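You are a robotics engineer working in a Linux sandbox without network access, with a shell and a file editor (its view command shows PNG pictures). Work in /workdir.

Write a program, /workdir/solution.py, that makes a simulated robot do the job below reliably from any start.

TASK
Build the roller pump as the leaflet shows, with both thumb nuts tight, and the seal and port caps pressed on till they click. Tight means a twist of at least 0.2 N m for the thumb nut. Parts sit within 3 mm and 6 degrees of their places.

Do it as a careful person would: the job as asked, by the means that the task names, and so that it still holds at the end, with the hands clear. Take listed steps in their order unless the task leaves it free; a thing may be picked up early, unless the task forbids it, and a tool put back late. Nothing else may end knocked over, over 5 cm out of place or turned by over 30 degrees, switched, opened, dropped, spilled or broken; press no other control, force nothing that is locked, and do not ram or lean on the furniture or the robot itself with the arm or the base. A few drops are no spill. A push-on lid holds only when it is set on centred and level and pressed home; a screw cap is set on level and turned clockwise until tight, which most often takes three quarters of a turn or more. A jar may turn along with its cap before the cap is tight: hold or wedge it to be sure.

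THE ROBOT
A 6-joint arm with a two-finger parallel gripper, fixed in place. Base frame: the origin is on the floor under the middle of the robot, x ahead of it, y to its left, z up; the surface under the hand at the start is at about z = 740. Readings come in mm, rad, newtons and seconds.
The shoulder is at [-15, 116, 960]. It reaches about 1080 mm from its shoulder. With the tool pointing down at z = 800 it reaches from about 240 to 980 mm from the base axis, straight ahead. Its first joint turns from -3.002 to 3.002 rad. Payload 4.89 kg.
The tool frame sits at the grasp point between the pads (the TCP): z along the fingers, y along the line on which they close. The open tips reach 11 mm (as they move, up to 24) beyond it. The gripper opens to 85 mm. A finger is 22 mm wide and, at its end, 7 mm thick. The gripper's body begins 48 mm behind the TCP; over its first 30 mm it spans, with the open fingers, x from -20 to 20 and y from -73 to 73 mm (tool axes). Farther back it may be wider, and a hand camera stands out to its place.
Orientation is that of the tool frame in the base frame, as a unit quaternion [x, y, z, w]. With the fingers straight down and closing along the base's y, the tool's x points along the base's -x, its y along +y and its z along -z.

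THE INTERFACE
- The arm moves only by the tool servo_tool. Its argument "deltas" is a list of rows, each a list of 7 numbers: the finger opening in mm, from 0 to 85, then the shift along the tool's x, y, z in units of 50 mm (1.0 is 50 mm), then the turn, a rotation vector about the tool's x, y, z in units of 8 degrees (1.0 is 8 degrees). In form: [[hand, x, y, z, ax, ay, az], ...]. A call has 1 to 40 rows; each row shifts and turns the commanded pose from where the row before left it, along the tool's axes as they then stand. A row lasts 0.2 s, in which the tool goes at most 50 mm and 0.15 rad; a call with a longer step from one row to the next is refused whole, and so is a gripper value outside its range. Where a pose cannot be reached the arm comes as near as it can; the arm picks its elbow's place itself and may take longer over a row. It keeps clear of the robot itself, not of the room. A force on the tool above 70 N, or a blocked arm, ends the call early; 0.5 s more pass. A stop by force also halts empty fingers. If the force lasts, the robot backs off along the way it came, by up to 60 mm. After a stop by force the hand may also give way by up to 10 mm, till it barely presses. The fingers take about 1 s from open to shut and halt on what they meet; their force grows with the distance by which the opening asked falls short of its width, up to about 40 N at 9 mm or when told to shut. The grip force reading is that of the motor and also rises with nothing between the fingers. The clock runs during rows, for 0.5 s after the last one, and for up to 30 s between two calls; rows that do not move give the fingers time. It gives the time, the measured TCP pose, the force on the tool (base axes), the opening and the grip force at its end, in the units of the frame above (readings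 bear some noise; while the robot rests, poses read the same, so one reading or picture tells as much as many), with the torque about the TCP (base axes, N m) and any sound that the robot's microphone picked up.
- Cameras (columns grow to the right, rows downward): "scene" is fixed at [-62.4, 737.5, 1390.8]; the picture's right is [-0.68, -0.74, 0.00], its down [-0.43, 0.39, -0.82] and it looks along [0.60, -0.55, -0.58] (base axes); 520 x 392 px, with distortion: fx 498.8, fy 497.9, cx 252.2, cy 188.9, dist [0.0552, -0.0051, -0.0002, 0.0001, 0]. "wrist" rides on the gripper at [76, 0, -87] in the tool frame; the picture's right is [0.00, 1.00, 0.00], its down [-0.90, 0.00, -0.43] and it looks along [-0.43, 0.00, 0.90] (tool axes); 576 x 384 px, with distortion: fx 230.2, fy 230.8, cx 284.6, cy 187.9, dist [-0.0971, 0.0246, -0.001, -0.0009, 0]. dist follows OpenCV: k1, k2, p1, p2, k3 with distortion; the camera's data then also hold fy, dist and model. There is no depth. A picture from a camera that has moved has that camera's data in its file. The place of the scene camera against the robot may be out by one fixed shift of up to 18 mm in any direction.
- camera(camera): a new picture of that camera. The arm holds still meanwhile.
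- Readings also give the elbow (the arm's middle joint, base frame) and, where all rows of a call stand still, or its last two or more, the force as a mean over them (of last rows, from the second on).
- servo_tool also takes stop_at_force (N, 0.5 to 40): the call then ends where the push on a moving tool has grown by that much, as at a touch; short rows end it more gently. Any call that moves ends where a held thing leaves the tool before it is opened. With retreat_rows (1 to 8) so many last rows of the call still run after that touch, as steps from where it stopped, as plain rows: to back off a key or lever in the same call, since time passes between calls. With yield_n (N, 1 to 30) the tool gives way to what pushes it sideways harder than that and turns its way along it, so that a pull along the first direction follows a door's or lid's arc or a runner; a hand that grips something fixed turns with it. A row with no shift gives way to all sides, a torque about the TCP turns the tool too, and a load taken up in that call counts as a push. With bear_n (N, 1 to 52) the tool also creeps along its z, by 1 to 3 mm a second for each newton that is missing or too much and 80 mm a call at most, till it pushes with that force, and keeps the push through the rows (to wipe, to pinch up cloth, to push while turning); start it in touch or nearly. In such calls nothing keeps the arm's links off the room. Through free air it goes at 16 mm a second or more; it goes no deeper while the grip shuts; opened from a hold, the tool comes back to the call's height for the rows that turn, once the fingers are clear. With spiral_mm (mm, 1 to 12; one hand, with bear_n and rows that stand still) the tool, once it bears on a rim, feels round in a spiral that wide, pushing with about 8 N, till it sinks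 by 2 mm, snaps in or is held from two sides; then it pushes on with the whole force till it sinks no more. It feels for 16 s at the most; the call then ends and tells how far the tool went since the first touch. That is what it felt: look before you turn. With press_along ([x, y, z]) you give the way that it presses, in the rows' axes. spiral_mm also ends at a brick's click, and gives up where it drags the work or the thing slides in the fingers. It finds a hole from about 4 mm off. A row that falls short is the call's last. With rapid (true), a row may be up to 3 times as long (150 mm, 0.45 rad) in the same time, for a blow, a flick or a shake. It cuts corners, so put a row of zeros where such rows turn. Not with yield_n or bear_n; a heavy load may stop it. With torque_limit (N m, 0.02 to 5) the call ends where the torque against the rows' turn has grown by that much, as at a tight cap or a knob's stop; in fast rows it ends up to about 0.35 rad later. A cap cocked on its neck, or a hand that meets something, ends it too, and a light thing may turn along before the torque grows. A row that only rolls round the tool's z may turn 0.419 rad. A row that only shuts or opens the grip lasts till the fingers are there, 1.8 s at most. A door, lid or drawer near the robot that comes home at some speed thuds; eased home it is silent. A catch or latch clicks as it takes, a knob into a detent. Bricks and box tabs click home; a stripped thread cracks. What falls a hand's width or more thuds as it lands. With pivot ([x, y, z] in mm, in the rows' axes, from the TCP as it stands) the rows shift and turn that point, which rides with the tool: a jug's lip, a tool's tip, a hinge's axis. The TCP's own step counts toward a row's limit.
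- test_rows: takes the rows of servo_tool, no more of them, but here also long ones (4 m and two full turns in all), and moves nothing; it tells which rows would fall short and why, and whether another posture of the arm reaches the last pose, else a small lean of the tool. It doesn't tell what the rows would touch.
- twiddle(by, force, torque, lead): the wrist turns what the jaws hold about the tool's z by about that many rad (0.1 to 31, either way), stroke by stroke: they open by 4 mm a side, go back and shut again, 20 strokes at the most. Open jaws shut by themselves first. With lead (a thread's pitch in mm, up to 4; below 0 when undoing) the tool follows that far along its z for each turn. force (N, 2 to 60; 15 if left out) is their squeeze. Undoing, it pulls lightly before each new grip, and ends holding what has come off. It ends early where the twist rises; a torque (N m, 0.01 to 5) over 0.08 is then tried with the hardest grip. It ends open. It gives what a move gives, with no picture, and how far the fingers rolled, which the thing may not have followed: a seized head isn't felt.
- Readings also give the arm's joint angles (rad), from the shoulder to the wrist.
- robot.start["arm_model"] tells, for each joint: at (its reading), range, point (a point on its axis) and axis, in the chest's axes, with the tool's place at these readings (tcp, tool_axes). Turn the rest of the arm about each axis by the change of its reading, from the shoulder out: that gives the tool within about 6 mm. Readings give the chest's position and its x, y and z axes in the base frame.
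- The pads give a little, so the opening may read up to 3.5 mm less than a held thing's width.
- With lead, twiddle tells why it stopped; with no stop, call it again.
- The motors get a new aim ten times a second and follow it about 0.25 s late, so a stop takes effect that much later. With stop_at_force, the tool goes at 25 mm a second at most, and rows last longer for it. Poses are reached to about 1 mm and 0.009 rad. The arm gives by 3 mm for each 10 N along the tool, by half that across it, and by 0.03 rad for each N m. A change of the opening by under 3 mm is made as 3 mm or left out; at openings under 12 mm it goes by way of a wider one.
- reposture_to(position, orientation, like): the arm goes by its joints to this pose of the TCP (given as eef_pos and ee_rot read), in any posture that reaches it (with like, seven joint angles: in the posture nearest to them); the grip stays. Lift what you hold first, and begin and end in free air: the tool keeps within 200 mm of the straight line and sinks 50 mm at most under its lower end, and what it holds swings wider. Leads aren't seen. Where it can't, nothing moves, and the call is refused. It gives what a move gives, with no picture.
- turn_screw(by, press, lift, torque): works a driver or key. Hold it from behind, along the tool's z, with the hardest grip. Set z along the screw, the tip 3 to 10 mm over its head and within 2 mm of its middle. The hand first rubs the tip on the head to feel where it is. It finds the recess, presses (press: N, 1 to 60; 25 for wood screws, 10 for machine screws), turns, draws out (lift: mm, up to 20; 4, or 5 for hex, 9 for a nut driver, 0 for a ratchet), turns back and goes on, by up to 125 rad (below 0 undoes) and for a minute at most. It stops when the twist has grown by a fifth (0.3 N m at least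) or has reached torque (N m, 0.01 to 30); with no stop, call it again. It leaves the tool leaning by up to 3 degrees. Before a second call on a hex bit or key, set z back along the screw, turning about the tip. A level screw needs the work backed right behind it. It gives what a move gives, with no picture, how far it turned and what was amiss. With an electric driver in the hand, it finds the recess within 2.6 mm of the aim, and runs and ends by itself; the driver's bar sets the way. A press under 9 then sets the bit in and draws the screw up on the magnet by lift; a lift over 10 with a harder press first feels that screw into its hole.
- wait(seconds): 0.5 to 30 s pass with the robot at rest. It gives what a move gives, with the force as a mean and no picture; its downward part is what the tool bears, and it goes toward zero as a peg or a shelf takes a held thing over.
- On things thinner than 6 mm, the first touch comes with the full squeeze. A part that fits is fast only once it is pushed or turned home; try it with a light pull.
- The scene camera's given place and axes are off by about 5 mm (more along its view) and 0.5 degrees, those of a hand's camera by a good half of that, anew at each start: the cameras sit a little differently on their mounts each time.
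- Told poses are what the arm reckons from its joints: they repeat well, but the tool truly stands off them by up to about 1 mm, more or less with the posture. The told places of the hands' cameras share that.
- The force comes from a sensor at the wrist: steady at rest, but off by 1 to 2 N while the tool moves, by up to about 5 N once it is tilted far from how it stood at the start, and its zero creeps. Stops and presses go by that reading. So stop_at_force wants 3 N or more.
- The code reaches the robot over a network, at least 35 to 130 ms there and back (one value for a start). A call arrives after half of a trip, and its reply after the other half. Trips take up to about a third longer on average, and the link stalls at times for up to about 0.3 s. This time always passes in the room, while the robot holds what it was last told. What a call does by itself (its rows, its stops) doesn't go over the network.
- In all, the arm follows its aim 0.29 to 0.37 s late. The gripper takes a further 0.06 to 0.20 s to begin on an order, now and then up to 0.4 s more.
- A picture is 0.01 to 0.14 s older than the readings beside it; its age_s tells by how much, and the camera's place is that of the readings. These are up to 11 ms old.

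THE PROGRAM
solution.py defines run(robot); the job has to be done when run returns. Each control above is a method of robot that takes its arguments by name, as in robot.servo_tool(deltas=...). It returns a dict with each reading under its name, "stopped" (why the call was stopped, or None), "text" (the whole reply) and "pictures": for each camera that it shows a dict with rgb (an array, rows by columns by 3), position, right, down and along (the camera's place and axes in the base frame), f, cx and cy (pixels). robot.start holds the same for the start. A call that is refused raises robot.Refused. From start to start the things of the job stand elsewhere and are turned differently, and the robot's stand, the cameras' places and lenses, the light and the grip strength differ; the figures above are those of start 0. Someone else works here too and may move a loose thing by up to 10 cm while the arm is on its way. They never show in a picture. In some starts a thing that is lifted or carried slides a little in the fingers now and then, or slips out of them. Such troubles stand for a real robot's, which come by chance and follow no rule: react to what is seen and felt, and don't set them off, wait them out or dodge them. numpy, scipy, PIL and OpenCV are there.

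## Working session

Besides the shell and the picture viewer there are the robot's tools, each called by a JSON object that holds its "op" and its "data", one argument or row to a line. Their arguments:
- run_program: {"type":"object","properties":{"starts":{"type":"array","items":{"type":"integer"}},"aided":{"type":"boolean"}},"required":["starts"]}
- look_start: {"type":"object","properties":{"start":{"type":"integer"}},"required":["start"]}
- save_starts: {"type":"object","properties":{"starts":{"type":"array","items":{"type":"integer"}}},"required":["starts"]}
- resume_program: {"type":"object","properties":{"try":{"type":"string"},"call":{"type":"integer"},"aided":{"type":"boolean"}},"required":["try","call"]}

Start 0 reads:
time: 0.0
eef_pos: [463.9, 421.8, 1063.0]
ee_rot: [0.0, 1.0, 0.001, 0.001]
force: [0.0, 0.0, 0.0]
moment: [0.0, 0.0, 0.0]
opening: 85.2
gripper_force: 0.2
joint angles: [0.576, 0.195, 0.0, 1.56, 1.758, 1.571, 0.576]
elbow: [125.0, 51.1, 1377.0]
chest position: [0.1, 0.1, 960.0]
chest axes: [[1.0, 0.0, 0.0], [0.0, 1.0, 0.0], [0.0, 0.0, 1.0]]
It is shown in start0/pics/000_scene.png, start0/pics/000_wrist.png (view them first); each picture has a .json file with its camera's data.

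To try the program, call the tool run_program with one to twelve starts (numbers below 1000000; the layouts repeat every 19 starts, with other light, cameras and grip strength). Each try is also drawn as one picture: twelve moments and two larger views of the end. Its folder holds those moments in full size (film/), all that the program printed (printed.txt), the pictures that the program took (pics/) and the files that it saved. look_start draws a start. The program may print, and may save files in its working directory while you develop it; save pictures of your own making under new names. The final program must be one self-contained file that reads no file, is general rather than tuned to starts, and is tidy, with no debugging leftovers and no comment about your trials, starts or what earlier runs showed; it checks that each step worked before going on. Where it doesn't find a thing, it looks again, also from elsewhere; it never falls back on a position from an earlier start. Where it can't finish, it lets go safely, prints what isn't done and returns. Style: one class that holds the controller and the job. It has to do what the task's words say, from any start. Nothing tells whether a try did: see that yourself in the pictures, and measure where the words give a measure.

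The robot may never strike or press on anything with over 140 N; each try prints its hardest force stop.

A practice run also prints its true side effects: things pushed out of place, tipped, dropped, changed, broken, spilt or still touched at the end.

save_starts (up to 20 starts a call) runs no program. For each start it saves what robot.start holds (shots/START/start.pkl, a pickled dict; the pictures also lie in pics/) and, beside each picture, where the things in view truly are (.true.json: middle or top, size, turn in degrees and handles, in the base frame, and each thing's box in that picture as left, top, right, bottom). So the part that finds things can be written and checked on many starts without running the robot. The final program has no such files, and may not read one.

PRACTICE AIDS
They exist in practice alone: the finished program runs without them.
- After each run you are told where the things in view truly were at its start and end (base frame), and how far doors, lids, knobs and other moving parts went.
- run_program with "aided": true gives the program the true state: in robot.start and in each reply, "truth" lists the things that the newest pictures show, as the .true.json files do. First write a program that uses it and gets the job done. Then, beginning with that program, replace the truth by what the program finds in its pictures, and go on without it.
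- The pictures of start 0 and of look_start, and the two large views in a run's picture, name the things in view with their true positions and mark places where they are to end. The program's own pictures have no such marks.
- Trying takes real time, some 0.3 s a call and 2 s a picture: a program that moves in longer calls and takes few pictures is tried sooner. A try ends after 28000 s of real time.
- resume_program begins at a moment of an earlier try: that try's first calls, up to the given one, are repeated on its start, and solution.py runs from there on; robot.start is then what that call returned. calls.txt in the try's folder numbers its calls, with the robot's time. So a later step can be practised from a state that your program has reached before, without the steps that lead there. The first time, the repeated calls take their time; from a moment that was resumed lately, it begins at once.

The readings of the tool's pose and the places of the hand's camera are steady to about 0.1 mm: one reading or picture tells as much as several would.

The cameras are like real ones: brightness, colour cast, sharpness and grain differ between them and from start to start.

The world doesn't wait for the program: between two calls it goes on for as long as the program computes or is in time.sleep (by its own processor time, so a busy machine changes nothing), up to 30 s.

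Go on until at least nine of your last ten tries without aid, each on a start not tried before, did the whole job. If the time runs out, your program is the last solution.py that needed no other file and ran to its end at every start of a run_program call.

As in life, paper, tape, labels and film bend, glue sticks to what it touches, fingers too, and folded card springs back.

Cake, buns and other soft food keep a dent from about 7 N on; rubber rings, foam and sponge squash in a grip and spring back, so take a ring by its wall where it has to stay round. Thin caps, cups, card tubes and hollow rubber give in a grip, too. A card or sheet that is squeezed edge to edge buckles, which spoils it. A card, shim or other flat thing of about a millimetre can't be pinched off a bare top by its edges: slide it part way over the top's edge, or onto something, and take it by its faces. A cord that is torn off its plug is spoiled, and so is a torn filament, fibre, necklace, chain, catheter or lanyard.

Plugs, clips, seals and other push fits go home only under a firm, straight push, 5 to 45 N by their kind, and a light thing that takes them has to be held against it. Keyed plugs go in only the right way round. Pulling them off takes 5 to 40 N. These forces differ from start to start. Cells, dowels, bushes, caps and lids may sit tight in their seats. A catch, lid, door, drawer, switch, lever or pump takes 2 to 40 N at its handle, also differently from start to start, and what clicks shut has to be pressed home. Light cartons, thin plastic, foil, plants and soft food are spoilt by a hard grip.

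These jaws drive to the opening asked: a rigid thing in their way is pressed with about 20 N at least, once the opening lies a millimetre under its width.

```bash
cd /workdir; ls -laR . | head -50; cat start0/pics/*.json; nproc; free -g; python3 -c "import cv2, scipy, numpy; print(cv2.__version__, scipy.__version__, numpy.__version__)"
```

```text
.:
total 16
drwxr-xr-x  4 agent agent 4096 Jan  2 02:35 .
drwxr-xr-x 22 root  root  4096 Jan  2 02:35 ..
drwxr-xr-x  2 agent agent 4096 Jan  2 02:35 pics
drwxr-xr-x  3 agent agent 4096 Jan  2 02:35 start0

./pics:
total 8
drwxr-xr-x 2 agent agent 4096 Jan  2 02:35 .
drwxr-xr-x 4 agent agent 4096 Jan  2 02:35 ..

./start0:
total 12
drwxr-xr-x 3 agent agent 4096 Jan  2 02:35 .
drwxr-xr-x 4 agent agent 4096 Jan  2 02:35 ..
drwxr-xr-x 2 agent agent 4096 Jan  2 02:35 pics

./start0/pics:
total 676
drwxr-xr-x 2 agent agent   4096 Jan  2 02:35 .
drwxr-xr-x 3 agent agent   4096 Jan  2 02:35 ..
-rw-r--r-- 1 agent agent    273 Jan  1  1970 000_scene.json
-rw-r--r-- 1 agent agent 317262 Jan  1  1970 000_scene.png
-rw-r--r-- 1 agent agent    273 Jan  1  1970 000_wrist.json
-rw-r--r-- 1 agent agent 356160 Jan  1  1970 000_wrist.png
{"position": [-62.4, 737.5, 1390.8], "right": [-0.6756, -0.7372, 0.0], "down": [-0.4256, 0.39, -0.8166], "along": [0.602, -0.5517, -0.5773], "f": 498.8, "cx": 252.2, "cy": 188.9, "fy": 497.9, "dist": [0.0552, -0.0051, -0.0002, 0.0001, 0], "model": "radial", "age_s": 0.023}{"position": [386.3, 421.6, 1149.3], "right": [-0.0005, 1.0, 0.0026], "down": [0.9024, -0.0006, 0.4311], "along": [0.4311, 0.0025, -0.9024], "f": 230.2, "cx": 284.6, "cy": 187.9, "fy": 230.8, "dist": [-0.0971, 0.0246, -0.001, -0.0009, 0], "model": "radial", "age_s": 0.043}2
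               total        used        free      shared  buff/cache   available
Mem:               3           0           3           0           0           3
Swap:              0           0           0
4.12.0 1.16.1 2.3.5
```

View /workdir/start0/pics/000_scene.png

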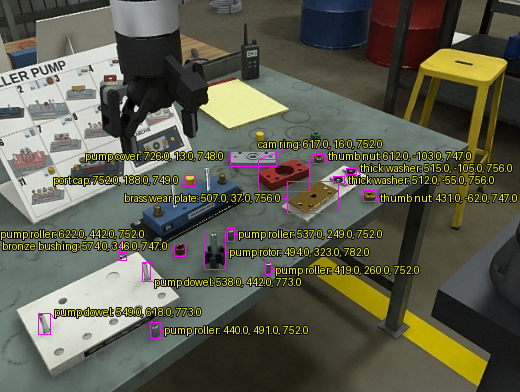

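View /workdir/start0/pics/000_wrist.png

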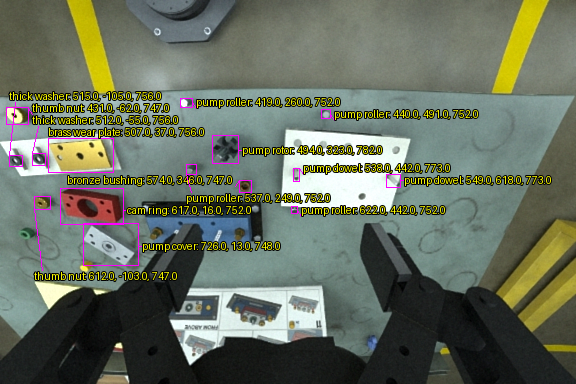

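{"op": "save_starts", "data": {
  "starts": [0,1,2,3,4,5,6,7,8,9,10,11,12,13,14,15,16,17,18]
}}

```text
shots/0: start.pkl, pics/000_scene.true.json, pics/000_wrist.true.json
shots/1: start.pkl, pics/000_scene.true.json, pics/000_wrist.true.json
shots/2: start.pkl, pics/000_scene.true.json, pics/000_wrist.true.json
shots/3: start.pkl, pics/000_scene.true.json, pics/000_wrist.true.json
shots/4: start.pkl, pics/000_scene.true.json, pics/000_wrist.true.json
shots/5: start.pkl, pics/000_scene.true.json, pics/000_wrist.true.json
shots/6: start.pkl, pics/000_scene.true.json, pics/000_wrist.true.json
shots/7: start.pkl, pics/000_scene.true.json, pics/000_wrist.true.json
shots/8: start.pkl, pics/000_scene.true.json, pics/000_wrist.true.json
shots/9: start.pkl, pics/000_scene.true.json, pics/000_wrist.true.json
shots/10: start.pkl, pics/000_scene.true.json, pics/000_wrist.true.json
shots/11: start.pkl, pics/000_scene.true.json, pics/000_wrist.true.json
shots/12: start.pkl, pics/000_scene.true.json, pics/000_wrist.true.json
shots/13: start.pkl, pics/000_scene.true.json, pics/000_wrist.true.json
shots/14: start.pkl, pics/000_scene.true.json, pics/000_wrist.true.json
shots/15: start.pkl, pics/000_scene.true.json, pics/000_wrist.true.json
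shots/16: start.pkl, pics/000_scene.true.json, pics/000_wrist.true.json
shots/17: start.pkl, pics/000_scene.true.json, pics/000_wrist.true.json
shots/18: start.pkl, pics/000_scene.true.json, pics/000_wrist.true.json
```

```bash
cd /workdir; ls -R shots | head -30; cat shots/0/pics/*.true.json
```

```text
shots:
0
1
10
11
12
13
14
15
16
17
18
2
3
4
5
6
7
8
9

shots/0:
pics
start.pkl

shots/0/pics:
000_scene.json
000_scene.png
000_scene.true.json
000_wrist.json
{"time_s": 0.0, "things": [{"name": "bronze bushing", "centre": [574.0, 346.0, 747.0], "size": [20.0, 20.0, 14.0], "yaw": -155.0, "tilt": 0, "foot_top_z": [740.0, 754.0], "box": [174, 243, 185, 256]}, {"name": "pump dowel", "centre": [549.0, 618.0, 773.0], "size": [8.0, 8.0, 50.0], "yaw": -94.0, "tilt": 0, "foot_top_z": [748.0, 798.0], "box": [38, 313, 50, 334]}, {"name": "pump dowel", "centre": [538.0, 442.0, 773.0], "size": [8.0, 8.0, 50.0], "yaw": -94.0, "tilt": 0, "foot_top_z": [748.0, 798.0], "box": [142, 262, 150, 281]}, {"name": "pump rotor", "centre": [494.0, 323.0, 782.0], "size": [39.0, 40.0, 84.0], "yaw": 94.0, "tilt": 0, "foot_top_z": [740.0, 824.0], "box": [204, 231, 225, 269]}, {"name": "pump roller", "centre": [440.0, 491.0, 752.0], "size": [12.0, 12.0, 24.0], "yaw": -131.0, "tilt": 0, "foot_top_z": [740.0, 764.0], "box": [150, 322, 160, 338]}, {"name": "pump roller", "centre": [419.0, 260.0, 752.0], "size": [12.0, 12.0, 24.0], "yaw": -16.0, "tilt": 0, "foot_top_z": [740.0, 764.0], "box": [265, 261, 271, 274]}, {"name": "pump roller", "centre": [622.0, 442.0, 752.0], "size": [12.0, 12.0, 24.0], "yaw": 127.0, "tilt": 0, "foot_top_z": [740.0, 764.0], "box": [119, 252, 126, 260]}, {"name": "pump roller", "centre": [537.0, 249.0, 752.0], "size": [12.0, 12.0, 24.0], "yaw": 115.0, "tilt": 0, "foot_top_z":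 [740.0, 764.0], "box": [227, 228, 234, 241]}, {"name": "brass wear plate", "centre": [507.0, 37.0, 756.0], "size": [110.0, 55.0, 4.0], "yaw": -87.0, "tilt": 0, "foot_top_z": [754.0, 758.0], "box": [287, 181, 338, 213]}, {"name": "cam ring", "centre": [617.0, 16.0, 752.0], "size": [110.0, 55.0, 24.0], "yaw": -99.0, "tilt": 0, "foot_top_z": [740.0, 764.0], "box": [258, 159, 309, 191]}, {"name": "pump cover", "centre": [726.0, 13.0, 748.0], "size": [110.0, 55.0, 16.0], "yaw": 47.0, "tilt": 0, "foot_top_z": [740.0, 756.0], "box": [230, 151, 276, 166]}, {"name": "thick washer", "centre": [512.0, -55.0, 756.0], "size": [22.0, 22.0, 4.0], "yaw": -87.0, "tilt": 0, "foot_top_z": [754.0, 758.0], "box": [333, 176, 344, 183]}, {"name": "thick washer", "centre": [515.0, -105.0, 756.0], "size": [22.0, 22.0, 4.0], "yaw": -87.0, "tilt": 0, "foot_top_z": [754.0, 758.0], "box": [346, 168, 356, 174]}, {"name": "thumb nut", "centre": [431.0, -62.0, 747.0], "size": [27.0, 27.0, 15.0], "yaw": 146.0, "tilt": 0, "foot_top_z": [740.0, 755.0], "box": [363, 190, 376, 201]}, {"name": "port cap", "centre": [752.0, 188.0, 749.0], "size": [20.0, 20.0, 18.0], "yaw": 123.0, "tilt": 0, "foot_top_z": [740.0, 758.0], "box": [185, 175, 194, 186]}, {"name": "thumb nut", "centre": [612.0, -103.0, 747.0], "size": [27.0, 27.0, 15.0], "yaw": 100.0, "tilt": 0, "foot_top_z": [740.0, 755.0], "box": [313, 154, 324, 163]}]}{"time_s": 0.0, "things": [{"name": "bronze bushing", "centre": [574.0, 346.0, 747.0], "size": [20.0, 20.0, 14.0], "yaw": -155.0, "tilt": 0, "foot_top_z": [740.0, 754.0], "box": [239, 180, 251, 192]}, {"name": "pump dowel", "centre": [549.0, 618.0, 773.0], "size": [8.0, 8.0, 50.0], "yaw": -94.0, "tilt": 0, "foot_top_z": [748.0, 798.0], "box": [386, 174, 400, 187]}, {"name": "pump dowel", "centre":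 [538.0, 442.0, 773.0], "size": [8.0, 8.0, 50.0], "yaw": -94.0, "tilt": 0, "foot_top_z": [748.0, 798.0], "box": [293, 168, 299, 181]}, {"name": "pump rotor", "centre": [494.0, 323.0, 782.0], "size": [39.0, 40.0, 84.0], "yaw": 94.0, "tilt": 0, "foot_top_z": [740.0, 824.0], "box": [212, 135, 238, 163]}, {"name": "pump roller", "centre": [440.0, 491.0, 752.0], "size": [12.0, 12.0, 24.0], "yaw": -131.0, "tilt": 0, "foot_top_z": [740.0, 764.0], "box": [321, 109, 330, 118]}, {"name": "pump roller", "centre": [419.0, 260.0, 752.0], "size": [12.0, 12.0, 24.0], "yaw": -16.0, "tilt": 0, "foot_top_z": [740.0, 764.0], "box": [180, 98, 192, 107]}, {"name": "pump roller", "centre": [622.0, 442.0, 752.0], "size": [12.0, 12.0, 24.0], "yaw": 127.0, "tilt": 0, "foot_top_z": [740.0, 764.0], "box": [291, 206, 297, 213]}, {"name": "pump roller", "centre": [537.0, 249.0, 752.0], "size": [12.0, 12.0, 24.0], "yaw": 115.0, "tilt": 0, "foot_top_z": [740.0, 764.0], "box": [186, 164, 196, 174]}, {"name": "brass wear plate", "centre": [507.0, 37.0, 756.0], "size": [110.0, 55.0, 4.0], "yaw": -87.0, "tilt": 0, "foot_top_z": [754.0, 758.0], "box": [48, 138, 113, 172]}, {"name": "cam ring", "centre": [617.0, 16.0, 752.0], "size": [110.0, 55.0, 24.0], "yaw": -99.0, "tilt": 0, "foot_top_z": [740.0, 764.0], "box": [60, 188, 123, 224]}, {"name": "pump cover", "centre": [726.0, 13.0, 748.0], "size": [110.0, 55.0, 16.0], "yaw": 47.0, "tilt": 0, "foot_top_z": [740.0, 756.0], "box": [83, 223, 138, 265]}, {"name": "thick washer", "centre": [512.0, -55.0, 756.0], "size": [22.0, 22.0, 4.0], "yaw": -87.0, "tilt": 0, "foot_top_z": [754.0, 758.0], "box": [32, 153, 45, 165]}, {"name": "thick washer", "centre": [515.0, -105.0, 756.0], "size": [22.0, 22.0, 4.0], "yaw": -87.0, "tilt": 0, "foot_top_z": [754.0, 758.0], "box":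 [9, 155, 22, 166]}, {"name": "thumb nut", "centre": [431.0, -62.0, 747.0], "size": [27.0, 27.0, 15.0], "yaw": 146.0, "tilt": 0, "foot_top_z": [740.0, 755.0], "box": [6, 107, 28, 124]}, {"name": "port cap", "centre": [752.0, 188.0, 749.0], "size": [20.0, 20.0, 18.0], "yaw": 123.0, "tilt": 0, "foot_top_z": [740.0, 758.0]}, {"name": "thumb nut", "centre": [612.0, -103.0, 747.0], "size": [27.0, 27.0, 15.0], "yaw": 100.0, "tilt": 0, "foot_top_z": [740.0, 755.0], "box": [34, 196, 50, 209]}]}
```

```bash
cd /workdir; cat > show_truth.py <<'E'
import json,sys,pickle
for s in sys.argv[1:]:
    print('start',s)
    seen=set()
    for c in ('scene','wrist'):
        for t in json.load(open(f'shots/{s}/pics/000_{c}.true.json'))['things']:
            k=(t['name'],tuple(t['centre']))
            if k in seen: continue
            seen.add(k)
            print('  ',{a:b for a,b in t.items() if a!='box'})
E
python3 show_truth.py 1 2 3; python3 -c "
import pickle
d=pickle.load(open('shots/0/start.pkl','rb'))
for k,v in d.items():
    if k!='pictures': print(k,v)
for k,v in d['pictures'].items(): print(k,{a:b for a,b in v.items() if a!='rgb'})
"
python3 -c "
import json,collections
c=collections.Counter()
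for s in range(19):
  for cam in ('scene','wrist'):
    for t in json.load(open(f'shots/{s}/pics/000_{cam}.true.json'))['things']:
        c[(t['name'],tuple(t['size']),tuple(t['foot_top_z']))]+=1
for k in sorted(c): print(k,c[k])
"
```

```text
start 1
   {'name': 'bronze bushing', 'centre': [596.0, 280.0, 747.0], 'size': [20.0, 20.0, 14.0], 'yaw': 131.0, 'tilt': 0, 'foot_top_z': [740.0, 754.0]}
   {'name': 'pump dowel', 'centre': [691.0, 515.0, 773.0], 'size': [8.0, 8.0, 50.0], 'yaw': -94.0, 'tilt': 0, 'foot_top_z': [748.0, 798.0]}
   {'name': 'pump dowel', 'centre': [678.0, 339.0, 773.0], 'size': [8.0, 8.0, 50.0], 'yaw': -94.0, 'tilt': 0, 'foot_top_z': [748.0, 798.0]}
   {'name': 'pump rotor', 'centre': [728.0, 219.0, 759.0], 'size': [39.0, 40.0, 84.0], 'yaw': 78.0, 'tilt': 90, 'foot_top_z': [740.0, 779.0]}
   {'name': 'pump roller', 'centre': [496.0, 478.0, 752.0], 'size': [12.0, 12.0, 24.0], 'yaw': -127.0, 'tilt': 0, 'foot_top_z': [740.0, 764.0]}
   {'name': 'pump roller', 'centre': [475.0, 180.0, 752.0], 'size': [12.0, 12.0, 24.0], 'yaw': -62.0, 'tilt': 0, 'foot_top_z': [740.0, 764.0]}
   {'name': 'pump roller', 'centre': [437.0, 262.0, 752.0], 'size': [12.0, 12.0, 24.0], 'yaw': 115.0, 'tilt': 0, 'foot_top_z': [740.0, 764.0]}
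   {'name': 'pump roller', 'centre': [603.0, 605.0, 752.0], 'size': [12.0, 12.0, 24.0], 'yaw': 66.0, 'tilt': 0, 'foot_top_z': [740.0, 764.0]}
   {'name': 'pump roller', 'centre': [747.0, 173.0, 752.0], 'size': [12.0, 12.0, 24.0], 'yaw': -111.0, 'tilt': 0, 'foot_top_z': [740.0, 764.0]}
   {'name': 'brass wear plate', 'centre': [490.0, -96.0, 756.0], 'size': [110.0, 55.0, 4.0], 'yaw': -99.0, 'tilt': 0, 'foot_top_z': [754.0, 758.0]}
   {'name': 'cam ring', 'centre': [477.0, 59.0, 752.0], 'size': [110.0, 55.0, 24.0], 'yaw': -147.0, 'tilt': 0, 'foot_top_z': [740.0, 764.0]}
   {'name': 'pump cover', 'centre': [736.0, -167.0, 748.0], 'size': [110.0, 55.0, 16.0], 'yaw': 72.0, 'tilt': 0, 'foot_top_z': [740.0, 756.0]}
   {'name': 'thick washer', 'centre': [475.0, -187.0, 756.0], 'size': [22.0, 22.0, 4.0], 'yaw': -99.0, 'tilt': 0, 'foot_top_z': [754.0, 758.0]}
   {'name': 'thick washer', 'centre': [467.0, -236.0, 756.0], 'size': [22.0, 22.0, 4.0], 'yaw': -99.0, 'tilt': 0, 'foot_top_z': [754.0, 758.0]}
   {'name': 'thumb nut', 'centre': [513.0, -370.0, 747.0], 'size': [27.0, 27.0, 15.0], 'yaw': 176.0, 'tilt': 0, 'foot_top_z': [740.0, 755.0]}
   {'name': 'port cap', 'centre': [524.0, 167.0, 749.0], 'size': [20.0, 20.0, 18.0], 'yaw': -85.0, 'tilt': 0, 'foot_top_z': [740.0, 758.0]}
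start 2
   {'name': 'bronze bushing', 'centre': [633.0, 609.0, 747.0], 'size': [20.0, 20.0, 14.0], 'yaw': 28.0, 'tilt': 0, 'foot_top_z': [740.0, 754.0]}
   {'name': 'pump dowel', 'centre': [611.0, 546.0, 773.0], 'size': [8.0, 8.0, 50.0], 'yaw': -94.0, 'tilt': 0, 'foot_top_z': [748.0, 798.0]}
   {'name': 'pump dowel', 'centre': [598.0, 371.0, 773.0], 'size': [8.0, 8.0, 50.0], 'yaw': -94.0, 'tilt': 0, 'foot_top_z': [748.0, 798.0]}
   {'name': 'pump rotor', 'centre': [811.0, 269.0, 782.0], 'size': [39.0, 40.0, 84.0], 'yaw': 145.0, 'tilt': 0, 'foot_top_z': [740.0, 824.0]}
   {'name': 'pump roller', 'centre': [675.0, 622.0, 752.0], 'size': [12.0, 12.0, 24.0], 'yaw': -91.0, 'tilt': 0, 'foot_top_z': [740.0, 764.0]}
   {'name': 'pump roller', 'centre': [777.0, 134.0, 746.0], 'size': [12.0, 12.0, 24.0], 'yaw': 80.0, 'tilt': 90, 'foot_top_z': [738.0, 754.0]}
   {'name': 'pump roller', 'centre': [642.0, 193.0, 752.0], 'size': [12.0, 12.0, 24.0], 'yaw': -101.0, 'tilt': 0, 'foot_top_z': [740.0, 764.0]}
   {'name': 'pump roller', 'centre': [501.0, 151.0, 752.0], 'size': [12.0, 12.0, 24.0], 'yaw': 57.0, 'tilt': 0, 'foot_top_z': [740.0, 764.0]}
   {'name': 'pump roller', 'centre': [571.0, 319.0, 752.0], 'size': [12.0, 12.0, 24.0], 'yaw': -156.0, 'tilt': 0, 'foot_top_z': [740.0, 764.0]}
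   {'name': 'brass wear plate', 'centre': [552.0, -10.0, 756.0], 'size': [110.0, 55.0, 4.0], 'yaw': -93.0, 'tilt': 0, 'foot_top_z': [754.0, 758.0]}
   {'name': 'cam ring', 'centre': [691.0, 0.0, 752.0], 'size': [110.0, 55.0, 24.0], 'yaw': 162.0, 'tilt': 0, 'foot_top_z': [740.0, 764.0]}
   {'name': 'pump cover', 'centre': [778.0, -245.0, 748.0], 'size': [110.0, 55.0, 16.0], 'yaw': -9.0, 'tilt': 0, 'foot_top_z': [740.0, 756.0]}
   {'name': 'thick washer', 'centre': [548.0, -102.0, 756.0], 'size': [22.0, 22.0, 4.0], 'yaw': -93.0, 'tilt': 0, 'foot_top_z': [754.0, 758.0]}
   {'name': 'thick washer', 'centre': [545.0, -152.0, 756.0], 'size': [22.0, 22.0, 4.0], 'yaw': -93.0, 'tilt': 0, 'foot_top_z': [754.0, 758.0]}
   {'name': 'thumb nut', 'centre': [642.0, 254.0, 747.0], 'size': [27.0, 27.0, 15.0], 'yaw': -134.0, 'tilt': 0, 'foot_top_z': [740.0, 755.0]}
   {'name': 'port cap', 'centre': [830.0, -58.0, 749.0], 'size': [20.0, 20.0, 18.0], 'yaw': -27.0, 'tilt': 0, 'foot_top_z': [740.0, 758.0]}
start 3
   {'name': 'bronze bushing', 'centre': [817.0, 581.0, 747.0], 'size': [20.0, 20.0, 14.0], 'yaw': 119.0, 'tilt': 0, 'foot_top_z': [740.0, 754.0]}
   {'name': 'pump dowel', 'centre': [691.0, 541.0, 773.0], 'size': [8.0, 8.0, 50.0], 'yaw': -91.0, 'tilt': 0, 'foot_top_z': [748.0, 798.0]}
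   {'name': 'pump dowel', 'centre': [688.0, 365.0, 773.0], 'size': [8.0, 8.0, 50.0], 'yaw': -91.0, 'tilt': 0, 'foot_top_z': [748.0, 798.0]}
   {'name': 'pump rotor', 'centre': [557.0, 609.0, 782.0], 'size': [39.0, 40.0, 84.0], 'yaw': -4.0, 'tilt': 0, 'foot_top_z': [740.0, 824.0]}
   {'name': 'pump roller', 'centre': [581.0, 437.0, 752.0], 'size': [12.0, 12.0, 24.0], 'yaw': -130.0, 'tilt': 0, 'foot_top_z': [740.0, 764.0]}
   {'name': 'pump roller', 'centre': [851.0, 441.0, 752.0], 'size': [12.0, 12.0, 24.0], 'yaw': -46.0, 'tilt': 0, 'foot_top_z': [740.0, 764.0]}
   {'name': 'pump roller', 'centre': [544.0, 326.0, 752.0], 'size': [12.0, 12.0, 24.0], 'yaw': 111.0, 'tilt': 0, 'foot_top_z': [740.0, 764.0]}
   {'name': 'pump roller', 'centre': [795.0, 350.0, 746.0], 'size': [12.0, 12.0, 24.0], 'yaw': 102.0, 'tilt': 90, 'foot_top_z': [739.0, 753.0]}
   {'name': 'brass wear plate', 'centre': [623.0, -20.0, 756.0], 'size': [110.0, 55.0, 4.0], 'yaw': -84.0, 'tilt': 0, 'foot_top_z': [754.0, 758.0]}
   {'name': 'cam ring', 'centre': [752.0, -82.0, 752.0], 'size': [110.0, 55.0, 24.0], 'yaw': 114.0, 'tilt': 0, 'foot_top_z': [740.0, 764.0]}
   {'name': 'pump cover', 'centre': [607.0, -291.0, 748.0], 'size': [110.0, 55.0, 16.0], 'yaw': -130.0, 'tilt': 0, 'foot_top_z': [740.0, 756.0]}
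   {'name': 'thick washer', 'centre': [633.0, -112.0, 756.0], 'size': [22.0, 22.0, 4.0], 'yaw': -84.0, 'tilt': 0, 'foot_top_z': [754.0, 758.0]}
   {'name': 'thick washer', 'centre': [638.0, -161.0, 756.0], 'size': [22.0, 22.0, 4.0], 'yaw': -84.0, 'tilt': 0, 'foot_top_z': [754.0, 758.0]}
   {'name': 'thumb nut', 'centre': [662.0, 226.0, 747.0], 'size': [27.0, 27.0, 15.0], 'yaw': -142.0, 'tilt': 0, 'foot_top_z': [740.0, 755.0]}
   {'name': 'port cap', 'centre': [882.0, -145.0, 749.0], 'size': [20.0, 20.0, 18.0], 'yaw': 38.0, 'tilt': 0, 'foot_top_z': [740.0, 758.0]}
   {'name': 'thumb nut', 'centre': [602.0, 198.0, 747.0], 'size': [27.0, 27.0, 15.0], 'yaw': -166.0, 'tilt': 0, 'foot_top_z': [740.0, 755.0]}
stopped None
text time: 0.0
eef_pos: [463.9, 421.8, 1063.0]
ee_rot: [0.0, 1.0, 0.001, 0.001]
force: [0.0, 0.0, 0.0]
moment: [0.0, 0.0, 0.0]
opening: 85.2
gripper_force: 0.2
joint angles: [0.576, 0.195, 0.0, 1.56, 1.758, 1.571, 0.576]
elbow: [125.0, 51.1, 1377.0]
chest position: [0.1, 0.1, 960.0]
chest axes: [[1.0, 0.0, 0.0], [0.0, 1.0, 0.0], [0.0, 0.0, 1.0]]
time 0.0
eef_pos [463.9, 421.8, 1063.0]
ee_rot [0.0, 1.0, 0.001, 0.001]
force [0.0, 0.0, 0.0]
moment [0.0, 0.0, 0.0]
opening 85.2
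gripper_force 0.2
joint angles [0.576, 0.195, 0.0, 1.56, 1.758, 1.571, 0.576]
elbow [125.0, 51.1, 1377.0]
chest position [0.1, 0.1, 960.0]
chest axes [[1.0, 0.0, 0.0], [0.0, 1.0, 0.0], [0.0, 0.0, 1.0]]
arm_model {'at': [0.57526, 0.1953, 0.0, 1.5605, 1.75807, 1.57027, 0.57544], 'range': [[-2.96706, 2.96706], [-1.65806, 1.95477], [0.0, 0.0], [0.03491, 2.86234], [-1.15192, 4.76475], [-2.96706, 2.96706], [-3.05433, 3.05433]], 'point': [[60.0, 0.0, 0.0], [-15.1, 115.8, 0.0], [-15.1, 115.8, 0.0], [125.4, 50.7, 416.9], [448.6, 260.4, 344.8], [379.5, 366.9, 344.8], [463.6, 421.5, 245.1]], 'axis': [[0.0, 0.0, 1.0], [-0.5441, 0.839, 0.0], [0.0, 0.0, 0.0], [-0.5441, 0.839, 0.0], [0.5441, -0.839, 0.0], [-0.839, -0.5441, -0.0024], [0.0017, 0.0018, -1.0]], 'slides': [False, False, False, False, False, False, False], 'tcp': [463.8, 421.8, 103.0], 'tool_axes': [[-1.0, 0.0001, -0.0017], [0.0001, 1.0, 0.0018], [0.0017, 0.0018, -1.0]]}
scene {'position': array([ -62.4,  737.5, 1390.8]), 'right': array([-0.6756, -0.7372,  0.    ]), 'down': array([-0.4256,  0.39  , -0.8166]), 'along': array([ 0.602 , -0.5517, -0.5773]), 'f': 498.8, 'cx': 252.2, 'cy': 188.9, 'fy': 497.9, 'dist': array([ 0.0552, -0.0051, -0.0002,  0.0001,  0.    ]), 'model': 'radial', 'age_s': 0.023}
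wrist {'position': array([ 386.3,  421.6, 1149.3]), 'right': array([-5.0e-04,  1.0e+00,  2.6e-03]), 'down': array([ 9.024e-01, -6.000e-04,  4.311e-01]), 'along': array([ 0.4311,  0.0025, -0.9024]), 'f': 230.2, 'cx': 284.6, 'cy': 187.9, 'fy': 230.8, 'dist': array([-0.0971,  0.0246, -0.001 , -0.0009,  0.    ]), 'model': 'radial', 'age_s': 0.043}
('brass wear plate', (110.0, 55.0, 4.0), (754.0, 758.0)) 38
('bronze bushing', (20.0, 20.0, 14.0), (740.0, 754.0)) 34
('bronze bushing', (20.0, 20.0, 14.0), (752.0, 766.0)) 4
('cam ring', (110.0, 55.0, 24.0), (740.0, 764.0)) 38
('port cap', (20.0, 20.0, 18.0), (740.0, 758.0)) 38
('pump cover', (110.0, 55.0, 16.0), (740.0, 756.0)) 38
('pump dowel', (8.0, 8.0, 50.0), (748.0, 798.0)) 76
('pump roller', (12.0, 12.0, 24.0), (738.0, 754.0)) 4
('pump roller', (12.0, 12.0, 24.0), (739.0, 753.0)) 4
('pump roller', (12.0, 12.0, 24.0), (740.0, 764.0)) 164
('pump roller', (12.0, 12.0, 24.0), (748.0, 772.0)) 14
('pump rotor', (39.0, 40.0, 84.0), (740.0, 779.0)) 2
('pump rotor', (39.0, 40.0, 84.0), (740.0, 824.0)) 36
('thick washer', (22.0, 22.0, 4.0), (754.0, 758.0)) 76
('thumb nut', (27.0, 27.0, 15.0), (740.0, 755.0)) 42
```

```bash
cd /workdir; mkdir -p v; python3 -c "
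import cv2,numpy as np
for g in range(0,19,6):
    ims=[cv2.imread(f'shots/{s}/pics/000_scene.png') for s in range(g,min(g+6,19))]
    while len(ims)<6: ims.append(ims[0]*0)
    cv2.imwrite(f'v/scene_{g}.png',np.vstack([np.hstack(ims[:3]),np.hstack(ims[3:])]))
    ims=[cv2.imread(f'shots/{s}/pics/000_wrist.png') for s in range(g,min(g+6,19))]
    while len(ims)<6: ims.append(ims[0]*0)
    cv2.imwrite(f'v/wrist_{g}.png',np.vstack([np.hstack(ims[:3]),np.hstack(ims[3:])]))
"
```

```text
(no output)
```

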